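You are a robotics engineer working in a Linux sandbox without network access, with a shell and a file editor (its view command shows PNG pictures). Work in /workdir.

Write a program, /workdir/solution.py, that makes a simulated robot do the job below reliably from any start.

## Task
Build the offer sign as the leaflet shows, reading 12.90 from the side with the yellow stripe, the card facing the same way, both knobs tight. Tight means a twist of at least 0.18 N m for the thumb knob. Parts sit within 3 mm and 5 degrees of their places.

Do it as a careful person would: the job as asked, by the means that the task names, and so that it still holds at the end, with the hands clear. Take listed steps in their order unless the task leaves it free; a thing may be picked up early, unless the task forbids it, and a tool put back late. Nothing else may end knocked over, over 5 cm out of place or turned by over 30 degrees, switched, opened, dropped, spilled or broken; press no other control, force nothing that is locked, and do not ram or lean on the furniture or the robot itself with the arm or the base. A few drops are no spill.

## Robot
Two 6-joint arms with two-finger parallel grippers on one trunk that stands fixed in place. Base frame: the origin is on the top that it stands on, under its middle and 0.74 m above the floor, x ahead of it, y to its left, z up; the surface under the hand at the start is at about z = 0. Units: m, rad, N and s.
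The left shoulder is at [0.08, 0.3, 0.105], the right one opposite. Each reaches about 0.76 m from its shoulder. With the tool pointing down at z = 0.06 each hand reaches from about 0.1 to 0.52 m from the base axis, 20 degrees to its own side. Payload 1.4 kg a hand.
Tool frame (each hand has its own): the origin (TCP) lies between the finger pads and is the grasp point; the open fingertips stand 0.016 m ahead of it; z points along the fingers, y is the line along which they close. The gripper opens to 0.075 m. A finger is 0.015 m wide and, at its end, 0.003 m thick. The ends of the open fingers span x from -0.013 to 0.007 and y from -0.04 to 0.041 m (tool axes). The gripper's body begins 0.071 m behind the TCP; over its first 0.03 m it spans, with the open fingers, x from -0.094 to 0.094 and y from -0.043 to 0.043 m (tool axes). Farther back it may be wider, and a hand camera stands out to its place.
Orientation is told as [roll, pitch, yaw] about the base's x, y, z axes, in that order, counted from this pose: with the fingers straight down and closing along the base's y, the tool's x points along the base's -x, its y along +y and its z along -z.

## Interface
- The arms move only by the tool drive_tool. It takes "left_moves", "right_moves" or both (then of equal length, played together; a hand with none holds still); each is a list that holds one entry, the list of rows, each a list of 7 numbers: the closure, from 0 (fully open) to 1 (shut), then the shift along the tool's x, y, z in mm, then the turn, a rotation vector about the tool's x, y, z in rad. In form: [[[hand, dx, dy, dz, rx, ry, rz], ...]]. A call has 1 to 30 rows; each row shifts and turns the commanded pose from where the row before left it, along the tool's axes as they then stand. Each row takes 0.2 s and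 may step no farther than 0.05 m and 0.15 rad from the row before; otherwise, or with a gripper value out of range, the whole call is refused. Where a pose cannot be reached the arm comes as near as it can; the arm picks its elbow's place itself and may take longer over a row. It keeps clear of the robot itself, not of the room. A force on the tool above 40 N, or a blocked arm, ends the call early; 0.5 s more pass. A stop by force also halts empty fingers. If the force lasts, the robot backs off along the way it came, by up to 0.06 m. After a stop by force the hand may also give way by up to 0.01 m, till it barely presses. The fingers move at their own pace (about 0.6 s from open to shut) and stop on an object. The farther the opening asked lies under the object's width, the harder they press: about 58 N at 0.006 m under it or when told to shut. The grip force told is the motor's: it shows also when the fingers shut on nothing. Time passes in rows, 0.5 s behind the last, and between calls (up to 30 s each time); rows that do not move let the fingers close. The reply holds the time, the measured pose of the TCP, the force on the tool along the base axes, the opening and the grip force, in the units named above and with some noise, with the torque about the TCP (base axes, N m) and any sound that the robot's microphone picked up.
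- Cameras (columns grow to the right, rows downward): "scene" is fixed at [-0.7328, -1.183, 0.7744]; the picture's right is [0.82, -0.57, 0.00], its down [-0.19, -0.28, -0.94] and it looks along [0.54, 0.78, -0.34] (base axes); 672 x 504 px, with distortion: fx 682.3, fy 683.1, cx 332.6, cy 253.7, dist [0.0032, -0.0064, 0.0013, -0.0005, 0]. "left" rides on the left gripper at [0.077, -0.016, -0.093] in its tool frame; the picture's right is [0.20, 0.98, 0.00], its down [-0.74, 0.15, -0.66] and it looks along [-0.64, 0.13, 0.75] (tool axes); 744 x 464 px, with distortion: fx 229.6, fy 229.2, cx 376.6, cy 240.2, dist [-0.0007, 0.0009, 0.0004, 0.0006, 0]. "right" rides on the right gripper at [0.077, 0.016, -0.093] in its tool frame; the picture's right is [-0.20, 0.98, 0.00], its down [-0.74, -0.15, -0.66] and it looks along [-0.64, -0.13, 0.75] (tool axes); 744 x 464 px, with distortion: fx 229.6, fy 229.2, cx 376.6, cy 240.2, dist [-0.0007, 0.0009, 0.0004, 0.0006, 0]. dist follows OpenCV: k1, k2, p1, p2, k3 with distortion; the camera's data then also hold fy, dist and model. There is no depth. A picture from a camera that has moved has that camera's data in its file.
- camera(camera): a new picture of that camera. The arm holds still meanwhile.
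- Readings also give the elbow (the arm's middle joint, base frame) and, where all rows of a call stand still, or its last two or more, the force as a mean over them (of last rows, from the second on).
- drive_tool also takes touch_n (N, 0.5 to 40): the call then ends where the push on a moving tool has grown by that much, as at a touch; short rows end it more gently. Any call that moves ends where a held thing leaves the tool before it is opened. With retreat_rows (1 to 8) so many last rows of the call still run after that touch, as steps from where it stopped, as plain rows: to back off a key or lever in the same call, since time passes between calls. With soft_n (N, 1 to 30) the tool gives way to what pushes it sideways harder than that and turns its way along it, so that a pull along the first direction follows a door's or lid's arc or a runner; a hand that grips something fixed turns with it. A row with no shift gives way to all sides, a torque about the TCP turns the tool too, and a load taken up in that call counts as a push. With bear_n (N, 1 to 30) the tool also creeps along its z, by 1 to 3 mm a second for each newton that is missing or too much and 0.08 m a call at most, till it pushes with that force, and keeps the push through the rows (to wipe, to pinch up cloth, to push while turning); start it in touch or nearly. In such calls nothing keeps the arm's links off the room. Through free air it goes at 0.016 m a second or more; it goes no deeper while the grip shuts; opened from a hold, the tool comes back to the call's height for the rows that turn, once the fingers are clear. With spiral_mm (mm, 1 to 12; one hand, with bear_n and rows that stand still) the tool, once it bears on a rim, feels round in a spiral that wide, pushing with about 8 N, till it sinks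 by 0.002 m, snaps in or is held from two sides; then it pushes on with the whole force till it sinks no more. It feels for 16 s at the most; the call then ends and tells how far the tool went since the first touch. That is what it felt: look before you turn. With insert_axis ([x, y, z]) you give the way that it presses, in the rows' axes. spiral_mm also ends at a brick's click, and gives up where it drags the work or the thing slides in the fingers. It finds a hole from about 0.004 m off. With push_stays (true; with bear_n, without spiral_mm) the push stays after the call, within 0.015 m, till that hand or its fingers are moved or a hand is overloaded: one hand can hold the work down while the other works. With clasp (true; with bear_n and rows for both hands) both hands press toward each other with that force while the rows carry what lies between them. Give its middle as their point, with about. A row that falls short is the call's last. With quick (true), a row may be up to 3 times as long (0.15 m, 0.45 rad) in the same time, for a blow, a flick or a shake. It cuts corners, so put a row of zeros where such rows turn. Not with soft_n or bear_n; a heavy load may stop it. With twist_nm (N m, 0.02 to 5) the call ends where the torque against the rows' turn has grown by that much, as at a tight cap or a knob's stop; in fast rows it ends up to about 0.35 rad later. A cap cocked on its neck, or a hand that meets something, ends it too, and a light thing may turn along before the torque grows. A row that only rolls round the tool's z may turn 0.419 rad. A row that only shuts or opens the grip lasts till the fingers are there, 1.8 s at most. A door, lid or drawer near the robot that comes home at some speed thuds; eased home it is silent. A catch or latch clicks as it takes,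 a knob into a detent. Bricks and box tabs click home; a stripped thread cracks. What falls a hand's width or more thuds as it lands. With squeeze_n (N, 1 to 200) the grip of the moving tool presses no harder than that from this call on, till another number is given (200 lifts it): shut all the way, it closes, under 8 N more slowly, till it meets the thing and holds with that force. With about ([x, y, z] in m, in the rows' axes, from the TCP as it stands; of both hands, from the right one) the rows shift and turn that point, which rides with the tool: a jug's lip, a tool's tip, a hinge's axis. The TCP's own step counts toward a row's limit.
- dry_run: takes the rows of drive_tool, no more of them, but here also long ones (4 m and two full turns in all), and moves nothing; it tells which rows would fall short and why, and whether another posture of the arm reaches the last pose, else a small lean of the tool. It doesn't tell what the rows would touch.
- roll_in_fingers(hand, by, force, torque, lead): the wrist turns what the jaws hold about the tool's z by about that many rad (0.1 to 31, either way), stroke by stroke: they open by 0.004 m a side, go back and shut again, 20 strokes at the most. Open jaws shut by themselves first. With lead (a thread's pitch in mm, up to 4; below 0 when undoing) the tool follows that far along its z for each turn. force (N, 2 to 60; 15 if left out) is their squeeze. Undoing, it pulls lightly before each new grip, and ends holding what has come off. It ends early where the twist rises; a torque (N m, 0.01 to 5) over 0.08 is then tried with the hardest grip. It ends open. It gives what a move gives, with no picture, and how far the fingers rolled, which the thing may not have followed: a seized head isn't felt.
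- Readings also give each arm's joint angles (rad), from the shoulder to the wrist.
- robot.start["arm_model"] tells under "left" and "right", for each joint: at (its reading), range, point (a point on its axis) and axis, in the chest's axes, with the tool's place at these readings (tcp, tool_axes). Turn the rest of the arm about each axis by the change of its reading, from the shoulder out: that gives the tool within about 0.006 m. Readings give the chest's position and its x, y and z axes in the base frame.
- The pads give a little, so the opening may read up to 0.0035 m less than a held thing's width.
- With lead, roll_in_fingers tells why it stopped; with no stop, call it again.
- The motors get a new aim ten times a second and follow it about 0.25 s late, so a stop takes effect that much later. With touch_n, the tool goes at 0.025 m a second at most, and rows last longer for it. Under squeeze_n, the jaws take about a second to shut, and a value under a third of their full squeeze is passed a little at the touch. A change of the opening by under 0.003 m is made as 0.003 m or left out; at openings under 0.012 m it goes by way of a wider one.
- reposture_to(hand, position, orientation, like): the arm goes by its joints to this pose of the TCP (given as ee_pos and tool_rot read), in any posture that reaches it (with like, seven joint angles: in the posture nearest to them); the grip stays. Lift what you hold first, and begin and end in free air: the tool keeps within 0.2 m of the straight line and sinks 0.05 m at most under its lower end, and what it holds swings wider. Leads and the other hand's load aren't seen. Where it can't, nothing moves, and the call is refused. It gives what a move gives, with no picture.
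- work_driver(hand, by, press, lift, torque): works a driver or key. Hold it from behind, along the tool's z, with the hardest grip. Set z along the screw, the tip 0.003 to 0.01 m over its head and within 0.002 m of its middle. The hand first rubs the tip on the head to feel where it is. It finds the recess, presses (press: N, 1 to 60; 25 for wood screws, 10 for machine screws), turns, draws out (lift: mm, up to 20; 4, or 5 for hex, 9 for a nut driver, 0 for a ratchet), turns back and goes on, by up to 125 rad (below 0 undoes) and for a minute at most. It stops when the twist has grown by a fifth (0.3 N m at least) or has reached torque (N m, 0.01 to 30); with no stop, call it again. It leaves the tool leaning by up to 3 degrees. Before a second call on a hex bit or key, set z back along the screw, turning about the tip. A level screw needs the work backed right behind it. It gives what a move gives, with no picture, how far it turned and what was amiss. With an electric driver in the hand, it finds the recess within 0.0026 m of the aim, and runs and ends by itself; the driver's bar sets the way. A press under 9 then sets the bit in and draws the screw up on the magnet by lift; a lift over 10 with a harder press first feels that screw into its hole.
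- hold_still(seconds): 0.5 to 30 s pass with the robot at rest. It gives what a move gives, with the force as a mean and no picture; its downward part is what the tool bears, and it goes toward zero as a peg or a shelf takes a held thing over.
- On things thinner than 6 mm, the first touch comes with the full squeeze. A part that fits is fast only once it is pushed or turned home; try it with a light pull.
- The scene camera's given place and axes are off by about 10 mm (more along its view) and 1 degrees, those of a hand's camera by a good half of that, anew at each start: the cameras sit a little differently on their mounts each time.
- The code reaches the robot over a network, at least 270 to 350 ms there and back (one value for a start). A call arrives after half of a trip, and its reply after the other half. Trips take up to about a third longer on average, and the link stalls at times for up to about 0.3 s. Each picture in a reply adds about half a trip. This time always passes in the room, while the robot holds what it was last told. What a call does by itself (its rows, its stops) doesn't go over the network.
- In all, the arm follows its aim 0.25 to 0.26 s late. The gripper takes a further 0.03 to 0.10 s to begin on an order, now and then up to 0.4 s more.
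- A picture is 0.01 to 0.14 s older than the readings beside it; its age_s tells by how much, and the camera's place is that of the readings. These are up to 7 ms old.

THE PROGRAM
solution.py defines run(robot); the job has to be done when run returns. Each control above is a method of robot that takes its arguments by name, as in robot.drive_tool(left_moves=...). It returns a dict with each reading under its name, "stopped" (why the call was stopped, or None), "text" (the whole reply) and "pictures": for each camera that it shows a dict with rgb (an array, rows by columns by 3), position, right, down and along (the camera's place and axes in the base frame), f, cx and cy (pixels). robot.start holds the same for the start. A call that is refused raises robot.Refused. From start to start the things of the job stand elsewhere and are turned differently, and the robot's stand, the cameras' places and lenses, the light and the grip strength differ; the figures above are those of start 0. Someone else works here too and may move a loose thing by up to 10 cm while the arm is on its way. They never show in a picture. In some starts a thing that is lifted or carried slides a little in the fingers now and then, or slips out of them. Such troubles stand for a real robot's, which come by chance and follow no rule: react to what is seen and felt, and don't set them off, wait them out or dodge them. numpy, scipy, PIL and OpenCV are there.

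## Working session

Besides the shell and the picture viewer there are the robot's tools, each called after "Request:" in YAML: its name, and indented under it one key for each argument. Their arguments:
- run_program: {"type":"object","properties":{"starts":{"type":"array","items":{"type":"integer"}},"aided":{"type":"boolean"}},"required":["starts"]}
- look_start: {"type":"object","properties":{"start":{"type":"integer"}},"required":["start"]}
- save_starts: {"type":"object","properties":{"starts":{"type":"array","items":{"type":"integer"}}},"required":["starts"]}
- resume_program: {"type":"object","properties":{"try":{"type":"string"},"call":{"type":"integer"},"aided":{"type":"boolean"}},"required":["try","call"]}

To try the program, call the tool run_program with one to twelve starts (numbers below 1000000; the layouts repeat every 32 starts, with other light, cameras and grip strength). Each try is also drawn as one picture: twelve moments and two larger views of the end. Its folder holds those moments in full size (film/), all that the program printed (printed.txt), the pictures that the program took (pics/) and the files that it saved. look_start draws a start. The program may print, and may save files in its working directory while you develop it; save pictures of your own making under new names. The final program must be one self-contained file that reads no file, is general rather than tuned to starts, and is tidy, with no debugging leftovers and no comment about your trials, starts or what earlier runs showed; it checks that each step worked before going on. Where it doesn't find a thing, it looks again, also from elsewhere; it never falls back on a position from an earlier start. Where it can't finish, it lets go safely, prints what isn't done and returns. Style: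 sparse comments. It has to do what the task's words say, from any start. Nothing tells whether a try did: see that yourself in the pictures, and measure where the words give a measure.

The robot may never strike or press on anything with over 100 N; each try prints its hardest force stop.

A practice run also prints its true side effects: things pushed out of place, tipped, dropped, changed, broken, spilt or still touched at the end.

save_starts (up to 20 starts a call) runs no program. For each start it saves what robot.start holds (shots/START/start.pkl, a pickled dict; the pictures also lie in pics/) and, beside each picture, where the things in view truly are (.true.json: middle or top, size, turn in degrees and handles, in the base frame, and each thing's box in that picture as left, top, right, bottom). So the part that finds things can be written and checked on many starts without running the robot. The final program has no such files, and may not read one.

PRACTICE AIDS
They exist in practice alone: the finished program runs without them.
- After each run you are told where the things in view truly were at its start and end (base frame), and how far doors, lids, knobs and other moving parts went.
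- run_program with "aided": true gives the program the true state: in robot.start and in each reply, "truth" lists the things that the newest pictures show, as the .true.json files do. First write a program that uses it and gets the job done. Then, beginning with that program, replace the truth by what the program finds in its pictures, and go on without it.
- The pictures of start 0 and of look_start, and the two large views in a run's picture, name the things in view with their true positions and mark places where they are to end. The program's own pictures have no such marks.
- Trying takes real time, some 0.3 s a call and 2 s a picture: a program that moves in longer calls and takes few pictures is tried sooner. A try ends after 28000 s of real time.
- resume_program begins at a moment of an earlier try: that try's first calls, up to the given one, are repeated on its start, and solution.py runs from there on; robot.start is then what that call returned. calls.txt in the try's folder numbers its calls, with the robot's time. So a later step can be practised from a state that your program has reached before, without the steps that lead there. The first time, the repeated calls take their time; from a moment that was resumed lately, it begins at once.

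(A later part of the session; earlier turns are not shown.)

```bash
cd /workdir && cp bak/solution_045.py solution.py && cat src/b_arm.py; for f in runs/03[3-9]_*/log.txt; do d=$(dirname $f); s=${d##*start}; echo "$d L$((s%32)) $(grep ' stroke ' $f | awk '{print $3,$4,$5,$6,$7}' | sed 's/knob.*//' | tr '\n' ';')"; done
```

```text
# ---------------------------------------------------------------- the arms

DOWN = np.diag([-1.0, 1.0, -1.0])
LOW = np.array([-2.58, -1.535, 0.035, -1.535, -1.535, -2.059])
HIGH = np.array([2.58, 2.059, 3.054, 1.535, 1.535, 2.059])
UPPER_ARM, FOREARM, WRIST_DROP = 0.264, np.array([0.245, 0, 0.06]), 0.074
ELBOW_BEND = np.arctan2(FOREARM[2], FOREARM[0])
WRIST_TO_TCP = np.array([0.044, 0, 0.1663])
STIFFNESS = np.array([80.0, 80, 80, 10, 10, 10])
FRICTION_LAG = np.array([7, 15, 14, 14, 12, 11]) * 1e-3
FULL_GAP = 0.075

# Rows of an arm's calibration: per joint an offset, a drift, sag under weight, play against the
# travel, play under weight and a gain; then the mount's and the camera's six small errors.
OFFSET, DRIFT, SAG, PLAY, SLACK, GAIN, MOUNT, LENS = range(8)
CAL_MEAN, CAL_SPREAD = np.zeros((2, 8, 6))
CAL_MEAN[SAG] = np.array([0, 0.8, 1.4, 4, 1, 0]) * 1e-3
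CAL_MEAN[PLAY] = np.array([-3, -1, -0.4, -0.8, -1.5, -1.7]) * 1e-3
CAL_MEAN[MOUNT, 4] = -0.013
CAL_SPREAD[:] = np.array([[10, 12, 12, 45, 28, 45], [1, 2, 1.2, 1.5, 2.5, 2.5], [0, 0.7, 1.2, 3, 3, 3],
                          [1.5, 1, 1, 1.2, 2.5, 2], [0, 1.5, 0.5, 2, 2, 2], [3, 3, 2, 2, 4, 2],
                          [12, 6, 4, 10, 10, 8], [5, 5, 5, 7, 7, 7]]) * 1e-3


def chain(q):
    """Joint points, joint axes and the tool's frame, counted from the shoulder."""
    q = np.moveaxis(q, -1, 0)
    swing = rot(2, q[0])
    wrist = swing @ rot(1, q[1] + q[2] + q[3] - np.pi)
    hand = wrist @ rot(0, q[4])
    R = hand @ rot(2, q[5]) @ DOWN
    shoulder = 0.02 * swing[..., 0]
    elbow = shoulder + UPPER_ARM * (swing @ rot(1, q[1]))[..., 2]
    knuckle = elbow + swing @ rot(1, q[1] + q[2] - np.pi / 2) @ FOREARM
    centre = knuckle - WRIST_DROP * wrist[..., 2]
    points = np.stack([0 * shoulder, shoulder, elbow, knuckle, centre, centre], -2)
    pitch = swing[..., 1]
    spindles = np.stack([swing[..., 2], pitch, pitch, pitch, wrist[..., 0], hand[..., 2]], -2)
    return points, spindles, frame(centre + R @ WRIST_TO_TCP, R)


def joint_angles(T):
    """Inverse of chain; NaN where the pose is out of reach."""
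    centre = pos(T) - axes(T) @ WRIST_TO_TCP
    swing = np.arctan2(centre[..., 1], centre[..., 0])
    M = rot(2, -swing) @ axes(T) @ DOWN
    pitch = np.arctan2(M[..., 0, 2], M[..., 2, 2])
    r = norm(centre[..., :2]) - 0.02 + WRIST_DROP * np.sin(pitch)
    z = centre[..., 2] + WRIST_DROP * np.cos(pitch)
    fore = norm(FOREARM)
    c = (r * r + z * z - UPPER_ARM ** 2 - fore ** 2) / (2 * UPPER_ARM * fore)
    bend = np.arccos(np.where((abs(c) < 1) & (norm(centre[..., :2]) > 0.05), c, np.nan))
    lean = np.arctan2(r, z) - np.arctan2(fore * np.sin(bend), UPPER_ARM + fore * np.cos(bend))
    elbow = bend + ELBOW_BEND
    return np.stack([swing, lean, elbow, pitch + np.pi - lean - elbow,
                     -np.arcsin(np.clip(M[..., 1, 2], -1, 1)),
                     np.arctan2(M[..., 1, 0], M[..., 1, 1])], -1)


def within_limits(q, margin=0.05):
    return ((q > LOW + margin) & (q < HIGH - margin)).all(-1) & (q[..., 2] > ELBOW_BEND + 0.2)


def weight_torque(q):
    points, spindles, tool = chain(q)
    centres = np.concatenate([(points[..., 1:5, :] + points[..., 2:, :]) / 2,
                              apply(tool, [[-0.04, 0, -0.095]])], -2)
    weights = -9.81 * np.array([1.47, 0.98, 0.47, 0.35, 0.6])
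    borne = np.triu(np.ones((6, 6)))[:, 1:] * weights
    levers = borne @ centres - borne.sum(1)[:, None] * points
    return (np.cross(levers, EZ) * spindles).sum(-1)


def finger_thickness(z):
    return np.interp(z, [-0.053, -0.012, 0.016], [0.0245, 0.0072, 0.0023])


FINGER_BACK = np.array([[-53, -48, -39, -29, -14, 16], [-91, -72, -56, -45, -30, -6]]) * MM


def finger_back(z):
    return np.interp(z, *FINGER_BACK)


def finger_balls():
    """Balls (x, y, z, radius) that fill a finger, with small ones along its edges; y counts from the pad."""
    balls = []
    for z in np.array([14.5, 9, 3, -4, -12, -21, -31, -43, -60]) * MM:
        r = finger_thickness(z) / 2
        back, front = finger_back(z + r / 3) + r, 0.007 - r
        count = int((front - back) / max(1.8 * r, 0.007)) + 2
        balls += [(x, r, z, r) for x in np.linspace(back, front, count)]
    balls += [(finger_back(z) + 0.0015, 0.0015, z, 0.0015) for z in np.arange(0.006, -0.016, -0.004)]
    balls += [(0.0055, 0.0015, z, 0.0015) for z in np.arange(-0.002, -0.025, -0.006)]
    balls += [(0.005, finger_thickness(z) - 0.002, z, 0.003) for z in np.arange(-0.025, -0.06, -0.008)]
    for x in np.arange(-0.031, -0.09, -0.0065):
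        z = np.interp(x, *FINGER_BACK[::-1])
        balls += [(x + 0.002, y, z - 0.003, 0.0035) for y in (0.0055, finger_thickness(z) - 0.002)]
    return np.array(balls)


FINGER, LIMB_BALLS = finger_balls(), 13
PALM = np.vstack([grid(np.linspace(-0.085, -0.003, 6), [-0.034, -0.016, 0, 0.016, 0.034], [-0.079], [0.0105]),
                  grid([-0.022, -0.011, 0], [-0.018, -0.006, 0.006, 0.018], [-0.07], [0.008]),
                  grid([-0.044], [0], [-0.105, -0.13, -0.16, -0.19], [0.033]),
                  [(x, -0.003 - 0.17 * x, -0.111, 0.007) for x in np.arange(0, 0.07, 0.011)],
                  [(0.088, -0.019, -0.106, 0.017)]])


def pose_told(reply, name):
    turn = Rotation.from_euler("xyz", reply[name + "_tool_rot"]).as_matrix()
    return frame(reply[name + "_ee_pos"], turn @ DOWN)


def camera_told(shot):
    return frame(shot["position"], exp_rot(log_rot(np.array([shot["right"], shot["down"], shot["along"]]).T)))


class Arm:
    """An arm's state as read, and its true shape as far as the pictures have told it."""

    def __init__(self, name, index):
        self.name, self.side = name, 1 if name == "left" else -1
        self.home = np.array([0.06, 0.3 * self.side, 0.105])
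        self.cal, self.slots = CAL_MEAN.copy(), index + np.arange(CAL_MEAN.size).reshape(8, 6)
        self.q = self.aim = self.goal = None
        self.way, self.lean, self.seen_at, self.bias = np.zeros((4, 6))
        self.lag = FRICTION_LAG.copy()
        self.gap, self.closure, self.held, self.held_gap = FULL_GAP, 0.0, None, 0.0

    def has_lost(self):
        return self.held is not None and self.gap < 0.45 * self.held_gap

    def read(self, reply):
        q = np.array(reply[self.name + "_joint angles"])[[0, 1, 3, 4, 5, 6]]
        self.q = (q - [0, 0, 0, 0, np.pi / 2, 0]) * [-self.side, 1, 1, 1, self.side, self.side]
        self.gap = reply[self.name + "_finger_gap"]
        self.read_pose(pose_told(reply, self.name))

    def read_pose(self, T):
        """A told pose has finer steps than the told joint angles."""
        q = joint_angles(shifted(T, -self.home))
        if abs(q - self.q).max() < 0.1:
            self.q = q

    def terms(self, q, way):
        torque, one = weight_torque(q), np.ones_like(q)
        return np.stack([one, one, torque, way * one, np.tanh(torque / 0.03),
                         q - [0, 0.5, 1.3, 1, 0, 0]], -2)

    def error(self, q, way):
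        return (self.terms(q, way) * self.cal[:MOUNT]).sum(-2)

    def mount(self):
        return nudged(frame(self.home), self.cal[MOUNT])

    def lens(self):
        s = self.side
        R = np.array([[0.2028 * s, 0.9792, 0], [-0.7388, 0.153 * s, -0.6563],
                      [-0.6427, 0.1331 * s, 0.7545]]).T
        return nudged(frame([0.0775, -0.0168 * s, -0.0938], exp_rot(log_rot(R))), self.cal[LENS])

    def links(self, q=None, way=0):
        if q is None:
            q, way = self.q, self.way
        points, spindles, tool = chain(q + self.error(q, way))
        mount = self.mount()
        return apply(mount, points), spindles @ axes(mount).T, mount @ tool

    def tool(self, q=None, way=0):
        return self.links(q, way)[2]

    def solve(self, T, way=0):
        """The readings at which the tool truly stands at T."""
        q = joint_angles(inv(self.mount()) @ T)
        return q - self.error(q - self.cal[OFFSET], way)

    def jacobian(self, q, way=0):
        points, spindles, _ = self.links(q, way)
        return np.vstack([np.cross(points, spindles).T, spindles.T])

    def balls(self, q, gap):
        """Centres and radii of balls that fill the arm, the fingers first."""
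        points, spindles, tool = self.links(q)
        hand = np.vstack([FINGER, FINGER * [1, -1, 1, 1], PALM * [1, self.side, 1, 1]])
        spread = np.repeat([EY / 2, -EY / 2, 0 * EY], [len(FINGER), len(FINGER), len(PALM)], 0)
        shoulder, elbow, knuckle, centre = np.moveaxis(points[..., 1:5, :], -2, 0)
        bow = unit(np.cross(knuckle - elbow, spindles[..., 2, :]))
        motor = spindles[..., 4, :]
        limbs = [(shoulder + t * (elbow - shoulder), 0.048) for t in (0.4, 0.6, 0.8, 1)]
        limbs += [(elbow + t * (knuckle - elbow) + 0.045 * (1 - t) * bow, 0.04)
                  for t in (0.2, 0.36, 0.52, 0.68, 0.84)]
        limbs += [(knuckle, 0.048), (centre + 0.045 * motor, 0.036), (centre + 0.08 * motor, 0.039),
                  ((knuckle + centre) / 2 + 0.04 * motor, 0.036)]
        centres = np.concatenate([apply(tool, hand[:, :3] + np.multiply.outer(gap, spread)),
                                  np.stack([c for c, _ in limbs], -2)], -2)
        return centres, np.r_[hand[:, 3], [r for _, r in limbs]]
runs/033_start101 L5 left [-5.8 -7.7 -0.5646] ;left [-6.1 -8.4 -0.7174] ;
runs/033_start102 L6 left [-5.5 -7.7 -0.6442] ;right [-3.9 -6.2 -0.6442] ;
runs/033_start104 L8 left [-6.2 -8.5 -0.5646] ;right [-4.5 -6.4 -0.4794] ;
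runs/033_start105 L9 left [-6. -8.1 -0.5646] ;right [-4.4 -6.6 -0.5646] ;
runs/033_start107 L11 
runs/033_start109 L13 left [-6.1 -8.3 -0.5646] ;right [-4.6 -6.6 -0.4794] ;
runs/033_start112 L16 left [-6.2 -8.5 -0.6442] ;right [-5.2 -6.8 -0.4794] ;
runs/033_start114 L18 left [-5.6 -7.4 -0.5646] ;left [-6.1 -8.3 -0.4794] ;
runs/033_start115 L19 left [-6.1 -8.4 -0.4794] ;right [-4.6 -6.6 -0.4794] ;
runs/033_start116 L20 left [-5.9 -7.9 -0.5646] ;left [-6.2 -8.5 -0.7174] ;
runs/033_start98 L2 left [-4.6 -6.7 -0.5646] ;left [-5.7 -7.4 -0.4794] ;
runs/033_start99 L3 left [-6.1 -8.3 -0.5646] ;right [-4.7 -6.6 -0.4794] ;
runs/034_start128 L0 left [-4.6 -6.6 -0.3894] ;left [-5.7 -7.3 -0.3894] ;
runs/034_start129 L1 left [-6.1 -8.4 -0.5646] ;right [-4.6 -6.7 -0.4794] ;
runs/034_start132 L4 
runs/034_start135 L7 left [-4.2 -6.5 -0.4794] ;left [-5.1 -6.9 -0.4794] ;
runs/034_start138 L10 right [-4.2 -6.5 -0.5646] ;right [-5.1 -6.9 -0.4794] ;
runs/034_start139 L11 left [-4.7 -6.7 -0.6442] ;left [-5.7 -7.4 -0.5646] ;
runs/034_start140 L12 left [-6.1 -8.4 -0.4794] ;right [-4.6 -6.6 -0.3894] ;
runs/034_start142 L14 left [-5.9 -7.9 -0.5646] ;left [-6.2 -8.5 -0.7174] ;
runs/034_start143 L15 left [-5.7 -7.3 -0.5646] ;right [-4.1 -6.4 -0.7174] ;
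runs/034_start145 L17 right [-4.2 -6.5 -0.4794] ;right [-5.1 -6.9 -0.4794] ;
runs/034_start149 L21 left [-5.7 -7.4 -0.4794] ;left [-6.1 -8.3 -0.5646] ;
runs/034_start158 L30 
runs/035_start164 L4 left [-4.2 -6.5 -0.4794] ;left [-5.1 -6.9 -0.3894] ;
runs/035_start167 L7 left [-4.2 -6.5 -0.4794] ;left [-5.1 -6.9 -0.4794] ;
runs/035_start182 L22 left [-5.7 -7.3 -0.3894] ;left [-6.1 -8.3 -0.4794] ;
runs/035_start183 L23 left [-6.1 -7.6 -0.5646] ;right [-4. -6.3 -0.5646] ;
runs/035_start184 L24 left [-5.7 -7.4 -0.4794] ;left [-6.1 -8.3 -0.4794] ;
runs/035_start185 L25 
runs/035_start186 L26 right [-4.2 -6.5 -0.4794] ;right [-5.1 -6.9 -0.4794] ;
runs/035_start187 L27 right [-4.2 -6.4 -0.4794] ;right [-5.8 -6.8 -0.5646] ;
runs/035_start188 L28 left [-6.1 -8.3 -0.6442] ;right [-4.6 -6.6 -0.5646] ;
runs/035_start189 L29 
runs/035_start190 L30 right [-4.5 -6.8 -0.4794] ;right [-5.1 -7.4 -0.5646] ;
runs/035_start191 L31 left [-5.9 -8. -0.5646] ;right [-4.2 -6.5 -0.5646] ;
runs/037_start185 L25 left [-5.7 -7.4 -0.4794] ;left [-6.1 -8.3 -0.5646] ;
runs/037_start188 L28 left [-6.1 -8.3 -0.6442] ;right [-4.6 -6.6 -0.5646] ;
runs/037_start189 L29 left [-6.2 -8. -0.4794] ;left [-0.1 -2.3 -0.5646] ;
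runs/037_start190 L30 right [-4.5 -6.8 -0.4794] ;right [-5.1 -7.4 -0.4794] ;
runs/037_start192 L0 left [-4.6 -6.6 -0.3894] ;left [-5.7 -7.3 -0.3894] ;
runs/037_start193 L1 left [-6.1 -8.4 -0.5646] ;right [-4.6 -6.7 -0.4794] ;
runs/037_start194 L2 left [-4.6 -6.7 -0.5646] ;left [-5.7 -7.4 -0.4794] ;
runs/037_start195 L3 left [-6.1 -8.3 -0.5646] ;right [-4.7 -6.6 -0.4794] ;
runs/037_start197 L5 left [-5.8 -7.7 -0.5646] ;left [-6.1 -8.4 -0.7174] ;
runs/037_start198 L6 
runs/037_start200 L8 right [-4. -6.2 -0.4794] ;
runs/037_start218 L26 right [-4.2 -6.5 -0.4794] ;right [-5.1 -6.9 -0.5646] ;
runs/038_start200 L8 right [-4.4 -6.4 -0.3894] ;
runs/039_start201 L9 left [-6. -8.1 -0.5646] ;right [-4.4 -6.6 -0.5646] ;
runs/039_start202 L10 right [-4.2 -6.5 -0.5646] ;right [-5.1 -6.9 -0.4794] ;
runs/039_start203 L11 left [-4.7 -6.7 -0.6442] ;left [-5.7 -7.4 -0.5646] ;
runs/039_start204 L12 left [-6.1 -8.4 -0.5646] ;right [-4.6 -6.6 -0.3894] ;
runs/039_start205 L13 left [-6.1 -8.3 -0.4794] ;right [-4.6 -6.6 -0.4794] ;
runs/039_start206 L14 left [-5.9 -7.9 -0.4794] ;left [-6.2 -8.5 -0.7174] ;
runs/039_start207 L15 left [-5.7 -7.3 -0.5646] ;right [-4.1 -6.4 -0.7174] ;
runs/039_start208 L16 left [-6.2 -8.5 -0.6442] ;right [-5.2 -6.9 -0.4794] ;
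runs/039_start209 L17 right [-4.2 -6.5 -0.4794] ;right [-5.1 -6.9 -0.4794] ;
runs/039_start210 L18 left [-5.6 -7.4 -0.5646] ;left [-6.1 -8.3 -0.4794] ;
runs/039_start211 L19 left [-6.1 -8.4 -0.4794] ;right [-4.6 -6.6 -0.4794] ;
runs/039_start230 L6 
```

```bash
cd /workdir && export OMP_NUM_THREADS=1 && grep -n "within_limits\|ELBOW_BEND" src/*.py; sed -n '/def find_again/,$p' src/j3_seek.py | head -5; sed -n '/def cover/,/^    def [a-z_]*(/p' src/j1_survey.py; sed -n '/def assign/,/^    def [a-z_]*(/p' src/*.py; sed -n '/def nearest_views/,/^    def [a-z_]*(/p' src/*.py; cd dev && python - <<'E'
from off import *
d='045_start343';ims=[]
for c in (939,941,944,947,950,953,958,961,964):
    im=raw(d,c);im=cv2.resize(im,(620,387));cv2.putText(im,str(c),(5,22),0,.7,(0,0,255),2);ims.append(im)
sheet(ims,3)
E
```

```text
src/b_arm.py:7:ELBOW_BEND = np.arctan2(FOREARM[2], FOREARM[0])
src/b_arm.py:54:    elbow = bend + ELBOW_BEND
src/b_arm.py:60:def within_limits(q, margin=0.05):
src/b_arm.py:61:    return ((q > LOW + margin) & (q < HIGH - margin)).all(-1) & (q[..., 2] > ELBOW_BEND + 0.2)
src/h_plan.py:130:        if not within_limits(goal, 0):
src/h_plan.py:175:            targets = targets[within_limits(targets)]
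src/i_drive.py:113:            goals += list(q[within_limits(q)][:1])
src/i_drive.py:122:        if not within_limits(goals, -0.01).all():
src/k_grasp.py:93:    if not within_limits(postures, 0.1).all():
src/k_grasp.py:127:            costs[left[~within_limits(arm.solve(stage[left]))]] = np.inf
src/k_grasp.py:132:            slack = np.minimum(np.minimum(q - LOW, HIGH - q).min(1), (q[:, 2] - ELBOW_BEND - 0.15) / 2)
src/k_grasp.py:148:            count = np.cumprod(within_limits(q, 0.02)).sum()
src/m_handle.py:28:        q = q[within_limits(q)]
src/p_knobs.py:16:            free = within_limits(q, 0.08)
src/q_rake.py:32:            room = 1.0 * (within_limits(q).all(0) & (gaps_to_boxes(swept, 0, banks).min() > 0.015))
src/q_rake.py:37:            costs = (cost + abs(pitch) + abs(swing) / 2 + ramp(room, 0.025, least) + ramp(q[1, :, 2] - ELBOW_BEND, 0.7, 0.2)
    def find_again(self, things, guesses=()):
        """Look for things that are no longer where they were: at the poses guessed for the first, nearby, everywhere."""
        first, centre = things[0], pos(things[0].pose())
        stowed = self.stowed if first is self.holder else []
        for arm in sorted(self.arms, key=lambda arm: norm(pos(arm.tool()) - centre), reverse=True):
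    def cover(self, centre, radius, times, use):
        """Take and use pictures till every spot of the bench within radius has shown well, so many times."""
        steps = np.arange(-radius, radius, min(radius / 4, 0.055))
        points = np.c_[centre[:2] + grid(steps, steps), np.full(len(steps) ** 2, 0.015)]
        points = points[self.vacant(points) & (norm(points[:, :2] - centre[:2]) < radius)
                        & (np.minimum(*(norm(points - arm.home) for arm in self.arms)) < 0.8)]

        def quality(shown, rays):
            return shown * ramp(norm(rays), 0.7, 0.35) * ramp(unit(rays)[..., 2], 0.25, 0.55)

        def covered(picture):
            return quality(in_sight(picture, points, self.boxes()), pos(picture.pose()) - points)

        def merit(shown, rays, q):
            fresh = np.prod([ramp(norm(q - old.q), 0.1, 0.8) for old in self.pictures if old.arm is arm], 0)
            return 3 * fresh * np.clip(wanted, 0, quality(shown, rays)).mean(1)

        wanted = np.full(len(points), times) - sum(map(covered, self.pictures))
        for arm in sorted(self.arms, key=lambda arm: norm(arm.home - centre)):
            for _ in range(9):
                q, worth = self.viewpoint(arm, points, merit)
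                if worth < 0.1:
                    break
                if self.visit(arm, q):
                    use(self.snap(arm))
                    wanted = wanted - covered(self.pictures[-1])
            self.park(arm)

    def assign(self, things, shapes, pictures, centre, radius, turns=UPRIGHT, least=0.38):
    def assign(self, things, shapes, pictures, centre, radius, turns=UPRIGHT, least=0.38):
        """Give the things that are not placed yet the best of the hits for these shapes."""
        missing, hits = [thing for thing in things if thing.T is None], []

        def fits_in(shape, T):
            spine = apply(T, grid(np.linspace(-0.4, 0.4, 9), [0], [0]) * shape.size)
            return self.vacant(spine).all() and self.room_for(shape, T) > -0.005

        for shape in shapes if missing else ():
            missing[0].shape = shape
            for T, score in self.hunt(shape, pictures, self.vacant, centre, radius, turns, len(missing) + 5):
                if score > 0.4 and fits_in(shape, T):
                    T = self.sharpen(shape, T, pictures)
                    hits.append((score * self.support(missing[0], T, pictures) * (0.95 + 0.05 * T[2, 2]), T, shape))
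        for score, T, shape in sorted(hits, key=lambda hit: -hit[0]):
            if score > least and missing and fits_in(shape, T):
                note("hit %s %s" % (things[0].name, np.round(pos(T), 3)), score, None)
                missing[0].shape = shape
                self.settle_on(missing.pop(0), T, pictures)

    def best_hit(self, thing, groups, pictures):
    def nearest_views(self, T, pictures, count):
        """The pictures that show a place from nearest."""
        def merit(picture):
            return in_sight(picture, apply(T, 0.01 * np.eye(3)), FIXTURES).mean() / norm(pos(picture.pose()) - pos(T))
        return sorted(pictures, key=merit, reverse=True)[:count]

    def sharpen(self, shape, T, pictures):
```

View /workdir/view/a.png

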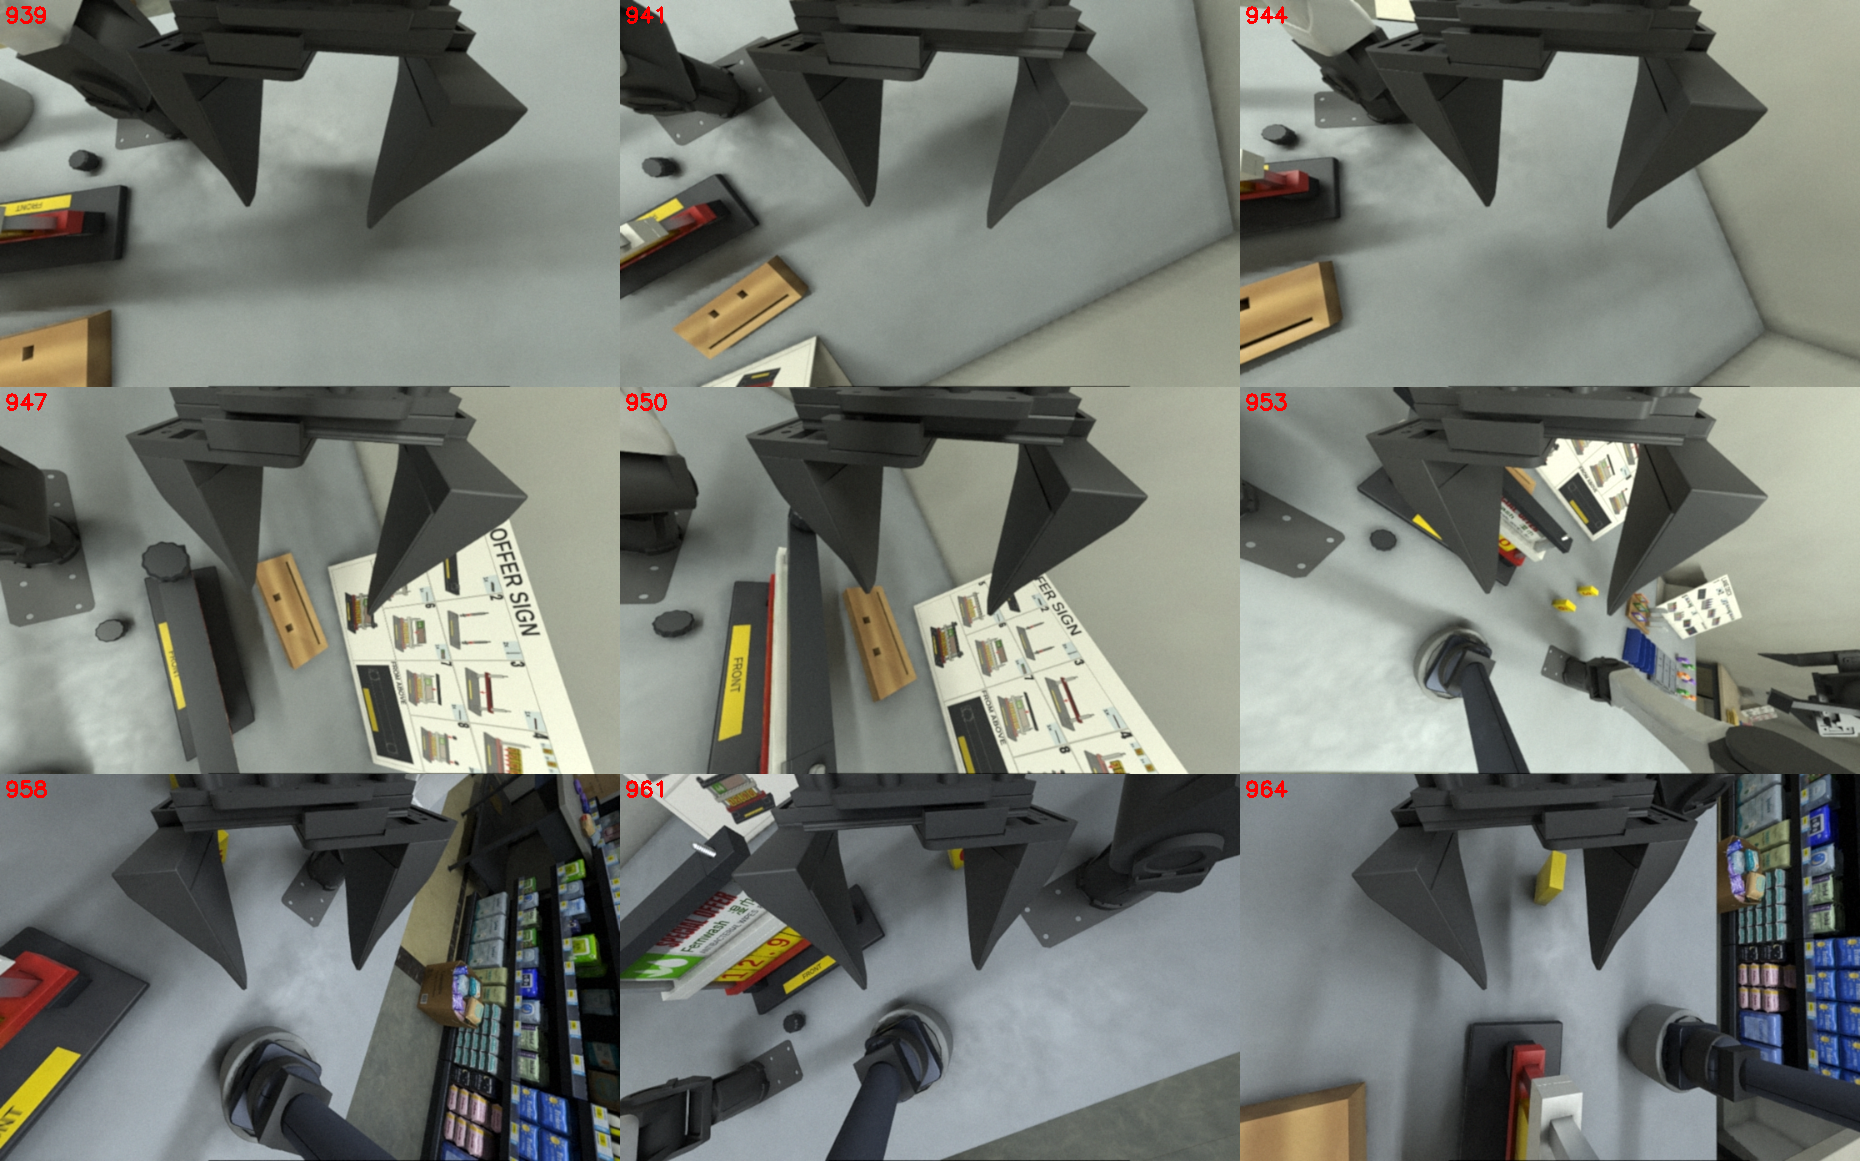

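```bash
cd /workdir && export OMP_NUM_THREADS=1 && nproc && grep -n "^STANDING\|^FOUND\|^ON_TABLE\|STANDING," src/*.py; grep -n "unseen" src/*.py; cd dev && cat > strk.py <<'E'
from off import *
from multiprocessing import Pool
def one(f):
    j=restore(f);j.__class__=Builder;out=[]
    for knob,x in zip(j.knobs,(-SPAN*MM,SPAN*MM)):
        knob.T=knob_seats(j.base,x)[0].place()
        boxes, yaws = j.obstacles([knob]), np.arange(0, -4 * np.pi, -0.1);S={0.2:[],0.5:[],0.65:[]}
        for arm, tilt in itertools.product(j.arms, np.arange(-0.8, 0.81, 0.1)):
            grasp = frame(0.004 * EZ, rot(1, tilt) @ DOWN) @ frame(-0.009 * EZ)
            q = arm.solve(frame(pos(knob.T), rot(2, yaws)) @ grasp)
            free0 = within_limits(q, 0.08)
            free0[free0] = j.clearance(arm, q[free0], KNOB_GAP, boxes, working=True, alone=True) > TIGHTEST
            for b in S:
                free=free0&(q[:,2]>ELBOW_BEND+b)
                runs = np.split(np.arange(len(yaws)), np.flatnonzero(np.diff(free)) + 1)
                S[b]+=[(0.1*len(run)-abs(tilt),arm.name[0],round(tilt,1),len(run),round((q[run,2]-ELBOW_BEND).min(),2)) for run in runs if free[run].sum()>6]
        out.append(' | '.join('%s %4.1f n%d b%.2f'%max(s)[1:] if s else 'NONE' for s in S.values()))
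    return '%s %s  %s  ||  %s'%(f.split('/')[-2],np.round(pos(j.base.T)[:2],2),*out)
fs={}
for f in sorted(glob.glob('/workdir/runs/03[3-9]_*/s7.pkl')): fs[int(f.split('start')[1].split('/')[0])%32]=f
with Pool(4) as p:
    for l in sorted(p.map(one,[fs[k] for k in sorted(fs)]),key=lambda l:l.split('[')[1]): print(l)
E
time python strk.py
```

```text
1
src/e_belief.py:3:ON_TABLE = np.array([6, 6, 0.2, 2, 2, 80]) * 1e-3
src/e_belief.py:4:FOUND = np.array([2, 2, 0.2, 2, 2, 50]) * 1e-3
src/e_belief.py:6:STANDING = np.array([1.5, 1.5, 0.3, 10, 10, 20]) * 1e-3
src/h_plan.py:67:        self.unseen = UNSEEN
src/h_plan.py:77:        return self.boxes(skip) + SHOULDERS + [(self.base.T @ T, half) for T, half in SURROUNDINGS + self.unseen]
src/j1_survey.py:222:        self.unseen = UNSEEN[1:] if self.leaflet.T is None else []
src/j3_seek.py:154:        self.unseen = self.unseen + [(inv(self.base.T) @ frame(centre * [1, 1, 0]), np.r_[0.2, 0.2, max(heights) - 0.01])]
src/j3_seek.py:176:            self.unseen.pop()
037_start200 [ 0.19 -0.05]  r -0.5 n23 b0.90 | r -0.5 n23 b0.90 | r -0.5 n23 b0.90  ||  r -0.3 n18 b1.51 | r -0.3 n18 b1.51 | r -0.3 n18 b1.51
035_start187 [ 0.19 -0.2 ]  r -0.5 n23 b1.43 | r -0.5 n23 b1.43 | r -0.5 n23 b1.43  ||  r -0.6 n11 b1.76 | r -0.6 n11 b1.76 | r -0.6 n11 b1.76
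037_start193 [ 0.24 -0.05]  l -0.5 n23 b1.20 | l -0.5 n23 b1.20 | l -0.5 n23 b1.20  ||  r -0.5 n22 b1.46 | r -0.5 n22 b1.46 | r -0.5 n22 b1.46
039_start204 [ 0.24 -0.05]  l -0.5 n23 b1.20 | l -0.5 n23 b1.20 | l -0.5 n23 b1.20  ||  r -0.5 n22 b1.46 | r -0.5 n22 b1.46 | r -0.5 n22 b1.46
039_start211 [ 0.24 -0.05]  l -0.5 n24 b1.19 | l -0.5 n24 b1.19 | l -0.5 n24 b1.19  ||  r -0.5 n21 b1.46 | r -0.5 n21 b1.46 | r -0.5 n21 b1.46
037_start218 [ 0.24 -0.15]  r -0.5 n24 b1.19 | r -0.5 n24 b1.19 | r -0.5 n24 b1.19  ||  r -0.4 n18 b1.57 | r -0.4 n18 b1.57 | r -0.4 n18 b1.57
039_start205 [ 0.25 -0.05]  l -0.5 n23 b1.20 | l -0.5 n23 b1.20 | l -0.5 n23 b1.20  ||  r -0.4 n21 b1.43 | r -0.4 n21 b1.43 | r -0.4 n21 b1.43
039_start208 [ 0.25 -0.15]  r -0.5 n22 b1.21 | r -0.5 n22 b1.21 | r -0.5 n22 b1.21  ||  r -0.5 n18 b1.60 | r -0.5 n18 b1.60 | r -0.5 n18 b1.60
039_start209 [ 0.25 -0.15]  r -0.5 n24 b1.18 | r -0.5 n24 b1.18 | r -0.5 n24 b1.18  ||  r -0.5 n19 b1.60 | r -0.5 n19 b1.60 | r -0.5 n19 b1.60
039_start202 [ 0.25 -0.15]  r -0.6 n24 b1.22 | r -0.6 n24 b1.22 | r -0.6 n24 b1.22  ||  r -0.5 n19 b1.60 | r -0.5 n19 b1.60 | r -0.5 n19 b1.60
039_start201 [ 0.26 -0.  ]  l -0.6 n22 b1.38 | l -0.6 n22 b1.38 | l -0.6 n22 b1.38  ||  r -0.5 n22 b1.35 | r -0.5 n22 b1.35 | r -0.5 n22 b1.35
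037_start188 [ 0.26 -0.05]  l -0.5 n21 b1.21 | l -0.5 n21 b1.21 | l -0.5 n21 b1.21  ||  r -0.4 n19 b1.42 | r -0.4 n19 b1.42 | r -0.4 n19 b1.42
037_start195 [ 0.26 -0.05]  l -0.5 n22 b1.19 | l -0.5 n22 b1.19 | l -0.5 n22 b1.19  ||  r -0.5 n20 b1.47 | r -0.5 n20 b1.47 | r -0.5 n20 b1.47
037_start190 [ 0.36 -0.22]  r -0.5 n24 b1.36 | r -0.5 n24 b1.36 | r -0.5 n24 b1.36  ||  r -0.5 n24 b0.99 | r -0.5 n24 b0.99 | r -0.5 n24 b0.99
035_start183 [0.2 0.1]  r -0.8 n18 b0.30 | l -0.6 n16 b1.70 | l -0.6 n16 b1.70  ||  r -0.5 n23 b1.12 | r -0.5 n23 b1.12 | r -0.5 n23 b1.12
037_start189 [0.21 0.05]  l -0.4 n18 b1.52 | l -0.4 n18 b1.52 | l -0.4 n18 b1.52  ||  l -0.6 n23 b0.91 | l -0.6 n23 b0.91 | l -0.6 n23 b0.91
035_start182 [0.24 0.15]  l -0.4 n17 b1.57 | l -0.4 n17 b1.57 | l -0.4 n17 b1.57  ||  l -0.5 n23 b1.21 | l -0.5 n23 b1.21 | l -0.5 n23 b1.21
037_start192 [0.24 0.35]  l -0.4 n21 b1.43 | l -0.4 n21 b1.43 | l -0.4 n21 b1.43  ||  l -0.4 n17 b1.56 | l -0.4 n17 b1.56 | l -0.4 n17 b1.56
035_start164 [0.24 0.45]  l -0.4 n24 b1.15 | l -0.4 n24 b1.15 | l -0.4 n24 b1.15  ||  l -0.4 n19 b1.57 | l -0.4 n19 b1.57 | l -0.4 n19 b1.57
035_start167 [0.24 0.45]  l -0.5 n24 b1.18 | l -0.5 n24 b1.18 | l -0.5 n24 b1.18  ||  l -0.4 n18 b1.57 | l -0.4 n18 b1.57 | l -0.4 n18 b1.57
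035_start191 [0.25 0.05]  l -0.5 n21 b1.46 | l -0.5 n21 b1.46 | l -0.5 n21 b1.46  ||  r -0.6 n24 b1.22 | r -0.6 n24 b1.22 | r -0.6 n24 b1.22
035_start184 [0.25 0.15]  l -0.4 n17 b1.56 | l -0.4 n17 b1.56 | l -0.4 n17 b1.56  ||  l -0.5 n23 b1.19 | l -0.5 n23 b1.19 | l -0.5 n23 b1.19
039_start210 [0.25 0.15]  l -0.4 n17 b1.57 | l -0.4 n17 b1.57 | l -0.4 n17 b1.57  ||  l -0.5 n23 b1.21 | l -0.5 n23 b1.21 | l -0.5 n23 b1.21
034_start149 [0.25 0.15]  l -0.5 n18 b1.60 | l -0.5 n18 b1.60 | l -0.5 n18 b1.60  ||  l -0.5 n22 b1.20 | l -0.5 n22 b1.20 | l -0.5 n22 b1.20
037_start185 [0.25 0.15]  l -0.5 n18 b1.60 | l -0.5 n18 b1.60 | l -0.5 n18 b1.60  ||  r -0.6 n23 b0.83 | r -0.6 n23 b0.83 | r -0.6 n23 b0.83
039_start203 [0.25 0.34]  l -0.5 n19 b1.49 | l -0.5 n19 b1.49 | l -0.5 n19 b1.49  ||  l -0.6 n18 b1.64 | l -0.6 n18 b1.64 | l -0.6 n18 b1.64
037_start194 [0.25 0.35]  l -0.5 n21 b1.46 | l -0.5 n21 b1.46 | l -0.5 n21 b1.46  ||  l -0.5 n18 b1.60 | l -0.5 n18 b1.60 | l -0.5 n18 b1.60
033_start116 [0.26 0.05]  l -0.4 n19 b1.43 | l -0.4 n19 b1.43 | l -0.4 n19 b1.43  ||  l -0.8 n24 b0.94 | l -0.8 n24 b0.94 | l -0.8 n24 b0.94
039_start206 [0.26 0.05]  l -0.5 n21 b1.46 | l -0.5 n21 b1.46 | l -0.5 n21 b1.46  ||  l -0.8 n24 b0.95 | l -0.8 n24 b0.95 | l -0.8 n24 b0.95
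037_start197 [0.26 0.1 ]  l -0.4 n18 b1.51 | l -0.4 n18 b1.51 | l -0.4 n18 b1.51  ||  l -0.8 n24 b1.13 | l -0.8 n24 b1.13 | l -0.8 n24 b1.13
039_start207 [0.26 0.15]  l -0.5 n16 b1.59 | l -0.5 n16 b1.59 | l -0.5 n16 b1.59  ||  r -0.6 n23 b0.82 | r -0.6 n23 b0.82 | r -0.6 n23 b0.82
033_start102 [0.28 0.14]  l -0.5 n21 b1.22 | l -0.5 n21 b1.22 | l -0.5 n21 b1.22  ||  r -0.6 n23 b0.81 | r -0.6 n23 b0.81 | r -0.6 n23 b0.81
real	0m10.308s
user	0m18.741s
sys	0m0.602s
```

```bash
cd /workdir && python - <<'E'
import sys;sys.path.insert(0,'tools')
from ed import *
rep('p_k','free = within_limits(q, 0.08)\n','free = within_limits(q, 0.08) & (q[:, 2] > ELBOW_BEND + 0.65)\n')
sub('j3','    def look_around(self, thing):','        def merit(way, shown','''    def look_around(self, thing, T):
        """Take pictures of a thing's place from above and from two sides."""
        points = apply(T, grid([-0.5, 0, 0.5], [-0.5, 0.5], [-0.5, 0, 0.5]) * thing.shape.size)
        sideways = unit(np.cross(T[:3, thing.shape.size.argmax()] + 0.1 * T[:3, 0] + 0.01 * EX, EZ))

''')
rep('j3','self.look_around(thing)\n','self.look_around(thing, thing.T)\n',2)
rep('j3','''        try:
            for radius, times''','''        try:
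            for T in [T for T in guesses if T[2, 3] > LYING and norm(pos(T) - centre) < 0.05][:1]:
                self.look_around(first, T)
            for radius, times''')
rep('r_job','''                    self.relocate(self.lost, places if self.lost[0] is thing else [self.lost[0].pose()])
''','''                    last = [self.lost[0].pose()] if self.lost[0] is not thing or self.sits(thing, seats) else []
                    self.relocate(self.lost, last + places if self.lost[0] is thing else last)
''')
E
sed -n 1,26p src/j1_survey.py; sed -n '82,112p;190,230p' src/j1_survey.py; grep -n "UNSEEN" src/h_plan.py; sed -n '/def viewpoint/,/^    def [a-z_]*(/p' src/h_plan.py
```

```text
# ---------------------------------------------------------------- looking the table over

# Postures of the left arm, high and close to its shoulder, for use before anything is known.
FIRST_LOOKS = np.array([[0.35, -0.55, 1.5, 1.43, 0.2, -1.8], [-0.1, -0.5, 1.5, 1.43, 0.5, -1.85],
                        [-0.6, -0.3, 1.25, 1.44, -0.12, 1.6], [0, -0.4, 1.45, 1.43, -0.5, 1.6],
                        [0.45, -0.55, 1.5, 1.43, -0.5, 1.6], [1.2, -0.5, 1.63, 1.3, -0.59, 1.58]])
BENCH = block((-0.62, 0.53), (-0.33, 0.47), (-1, 1))
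IN_HOLDER = {CARD: [(0, 0.024, 0.031)], POST: [(-0.03, -0.02, 0.079), (0.03, -0.02, 0.079)]}


class Surveyor(Planner):
    """Moves the cameras about to find the parts and to calibrate the arms on them."""

    def __init__(self, robot):
        super().__init__()
        self.drive, self.pictures = Driver(robot, self.arms), []
        self.holder, self.leaflet = self.add("holder", HOLDER), self.add("leaflet", LEAFLET)
        self.card, self.posts = self.add("card", CARD), [self.add("post", POST) for _ in range(2)]
        self.rails = [self.add("tile rail", TILE_RAIL), self.add("card rail", CARD_RAIL), self.add("top rail", TOP_RAIL)]
        self.tiles = [self.add("tile", TILES["2"]) for _ in TILES]
        self.knobs = [self.add("knob", KNOB) for _ in range(2)]
        self.stowed, self.tumbled = [*self.posts, self.card], set()

    def go(self, arm, q):
        self.drive.travel(arm, self.route(arm, q))

            self.park(arm)

    def place_base(self):
        T, score, picture = max(((*self.find_base(picture), picture) for picture in self.pictures),
                                key=lambda hit: hit[1])
        if score < 0.55:
            raise Trouble("the base is not to be seen")
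        self.put(self.base, frame(pos(T) * [1, 1, 0] + 0.018 * EZ, rot(2, yaw_of(T))), [0.03, 0.03, 0, 0, 0, 0.1])
        calibration = Calibration(self, self.base)
        for each in sorted(self.pictures, key=lambda each: each is not picture):
            calibration.add(each)
        return calibration

    def calibrate(self, arm, calibration):
        """Look at the base from several sides."""
        points = apply(self.base.T, grid([-0.13, -0.06, 0, 0.06, 0.13], [-0.048, 0.048], [0]))
        used, found = [], 0

        def merit(shown, rays, q):
            middle = rays.mean(1)
            fresh = np.prod([ramp(norm(q - other), 0.3, 1.8) for other in used], 0)
            return shown.mean(1) ** 2 * ramp(norm(middle), 0.8, 0.25) * ramp(unit(middle)[:, 2], 0.2, 0.6) * fresh

        while found < 3 and len(used) < 6:
            used.append(self.viewpoint(arm, points, merit, [self.base])[0])
            found += self.visit(arm, used[-1]) and calibration.add(self.snap(arm))
        self.park(arm)

    def cover(self, centre, radius, times, use):
        """Take and use pictures till every spot of the bench within radius has shown well, so many times."""
        steps = np.arange(-radius, radius, min(radius / 4, 0.055))
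        self.holder.T = poses[0] @ inv(frame(IN_HOLDER[CARD][0]))
        note("green", [self.green_seen(T, pictures) for T in poses], None)
        self.settle_on(self.card, max(poses, key=lambda T: self.green_seen(T, pictures)), pictures, STANDING)
        for post, place in zip(self.posts, IN_HOLDER[POST]):
            if post in self.stowed:
                self.settle_on(post, self.holder.T @ frame(place), pictures, STANDING)

    def find_all(self, centre, least):
        if self.leaflet.T is None:
            self.place_leaflet(self.pictures)
        self.assign([self.holder], [HOLDER], self.pictures, centre, 0.65, least=least)
        if self.holder.T is not None and self.card.T is None:
            self.fill_holder(self.pictures)
        for rail in self.rails:
            self.assign([rail], [rail.shape], self.pictures, centre, 0.65, least=least)
        self.assign(self.tiles, [TILES[mark] for mark in ".19"], self.pictures, centre, 0.65)
        self.assign(self.knobs, [KNOB], self.pictures, centre, 0.65, least=least)

    def survey(self):
        self.first_looks()
        calibration = self.place_base()
        self.pictures = []
        for arm in self.arms:
            self.calibrate(arm, calibration)
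        centre = pos(self.base.T @ BENCH[0])
        self.cover(centre, 0.7, 3, calibration.add)
        self.pin(self.base)
        self.find_all(centre, 0.38)
        for times, least in ((4, 0.38), (6, 0.27)):
            if len(self.known()) < len(self.things):
                self.cover(centre, 0.7, times, self.take_in)
                self.find_all(centre, least)
        self.unseen = UNSEEN[1:] if self.leaflet.T is None else []
7:UNSEEN = [block((-0.8, 0.8), (-0.12, 0.5), (-0.1, 0.165)), block((-0.3, 0.8), (0.26, 0.5), (-0.1, 0.26))]
67:        self.unseen = UNSEEN
    def viewpoint(self, arm, points, merit, skip=(), taboo=()):
        """The posture from which the arm's camera sees points best, and its worth; taboo are further boxes.

        merit turns what shows (postures by points) and the rays from the points to the camera into a worth.
        """
        pool, picture = RNG.permutation(self.pools[arm])[:2500000 // len(points)], self.windows[arm]

        def view(q):
            cameras = arm.tool(q) @ arm.lens()
            shown = picture.lookup(picture.window, picture.pixels(apply(inv(cameras), points)))
            return shown, pos(cameras)[:, None] - points, q

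        def worth(shown, rays, q):
            return merit(shown, rays, q) - 0.06 * norm((q - arm.goal) * LEVERS)

        pool = pool[np.argsort(-np.concatenate([worth(*view(q)) for q in np.array_split(pool, 16)]))]
        boxes, load, free = self.obstacles([arm.held]) + list(taboo), self.load_of(arm), []
        for q in np.array_split(pool[:3000], 15):
            if len(free) < 60:
                free += list(q[self.clearance(arm, q, FULL_GAP, boxes, load) > 0.03])
        if not free:
            return arm.goal, -np.inf
        shown, rays, q = view(np.array(free[:80]))
        boxes, other = self.boxes([*skip, arm.held]), self.other(arm)
        own, sizes = arm.balls(q, FULL_GAP)
        for row, eye, centres in zip(shown, rays[:, 0] + points[0], own):
            balls = np.vstack([np.c_[centres, sizes][-LIMB_BALLS:], np.column_stack(other.balls(other.q, other.gap))])
            row *= ~(behind(eye, points, boxes, 0.001) | behind_balls(eye, points, balls))
        worths = worth(shown, rays, q)
        return q[worths.argmax()], worths.max()
```

```bash
cd /workdir && sed -n 1,46p src/n_seats.py && cat > dev/r_knob.py <<'E'
def run(robot):
    global note
    robot=Rec(robot);job=JOB[0]=Builder(robot);LIMIT[0]=5000
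    try:
        job.first_looks();calibration=job.place_base();job.pictures=[]
        job.unseen=UNSEEN+[block((-0.13,0.13),(-0.03,0.03),(0,0.19))]
        for arm in job.arms: job.calibrate(arm,calibration)
        centre=pos(job.base.T@BENCH[0]);job.cover(centre,0.7,2,calibration.add);job.pin(job.base)
        B=job.base.T
        for p,x in zip(job.posts,(-SPAN,SPAN)): job.put(p,B@place(POST,x*MM),SEATED)
        for p in (*job.rails,job.card): job.put(p,B@place(p.shape),SEATED)
        for t,m in zip(job.tiles,PRICE):
            t.shape=TILES[m];t.name='tile '+m;job.put(t,tile_seats(job.rails[0],m)[0].place(),SEATED)
        job.put(job.knobs[0],B@place(KNOB,-SPAN*MM),SEATED);job.stowed=[];job.built=set(job.known())-{job.base}
        job.find_all(centre,0.38);job.unseen=UNSEEN[1:] if job.leaflet.T is None else []
        print('missing',[t.name for t in job.things if t.T is None])
        for p in job.pictures: job.take_in(p)
        job.look_around(job.knobs[0],job.rails[2].T)
        old,done=note,[]
        def note(what,val,thing):
            old(what,val,thing)
            if what.startswith('stroke'): job.turner=job.arms[what.endswith('right')]
            if what.startswith('turn 2') and thing not in done:
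                done.append(thing);job.withdraw(job.turner,thing);raise Astray(thing)
        job.fit_pair(job.knobs,knob_seats);print('DONE')
    except Exception as e: print('FAILED',repr(e));say(traceback.format_exc());dump(job,'fail.pkl')
    job.clear_hands();print(''.join(l for l in open('log.txt') if ' twist' not in l and 'hit' not in l)[-9000:])
E
python tools/build.py dev/common.py dev/r_knob.py && python -c "import solution"
```

```text
# ---------------------------------------------------------------- where the parts go

TILE_PLACES = dict(zip(PRICE, np.array([-63.5, -30, -3.5, 23.5, 60.5]) * MM))
FEET = {POST: 0.014, TILE_RAIL: 0.04, CARD_RAIL: 0.094, CARD: 0.105, TOP_RAIL: 0.162, KNOB: 0.179}
FEET.update(dict.fromkeys(TILES.values(), 0.048))
SHOULDER, STUD_TOP, KNOB_HOME = 0.162, 0.184, 0.184


def place(shape, x=0, yaw=0):
    """A part's place in the frame of the base."""
    return frame((x, 0, FEET[shape] + (shape.size[2] - BASE.size[2]) / 2), rot(2, yaw))


def rises(*heights):
    return np.outer(heights, EZ)


def post_seats(base, x):
    return [Seat(base, place(POST, x, yaw), rises(0.03, 0.015, 0)) for yaw in np.arange(4) * QUARTER]


def rail_seats(base, shape, drops):
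    heights = np.r_[STUD_TOP + np.array([0.007, -0.007]), SHOULDER - np.arange(0.007, 0.2, 0.025)]
    heights -= FEET[shape]
    return [Seat(base, place(shape, 0, yaw), rises(*heights[heights > drop + 0.004], drop), 25 * drop)
            for yaw in (0, np.pi) for drop in drops]


def tile_seats(rail, mark):
    """A tile comes in clear of its inner neighbour, from above or from a side, and closes up to it.

    The outer ones push the row together till they drop into the groove, and then slide back to its ends.
    """
    shape, x = TILES[mark], TILE_PLACES[mark]
    outer = mark in "10"
    clear, push, back = np.sign(x) * np.array([7 * (mark != "."), -0.3 * outer, 1.5]) * MM
    local = inv(place(TILE_RAIL)) @ place(shape, x)
    end = [(clear, 0, 0.01), (push, 0, 0.01), (push, 0, 0)] + [(back, 0, 0)] * outer
    return [Seat(rail, local, [(clear, 0, 0.056), *end]),
            *(Seat(rail, local, [(clear, y, 0.014), (clear, y / 2, 0.014), *end], 0.7) for y in (-0.034, 0.034))]


def card_seats(rail):
    return [Seat(rail, inv(place(CARD_RAIL)) @ place(CARD), rises(0.014, 0))]
```

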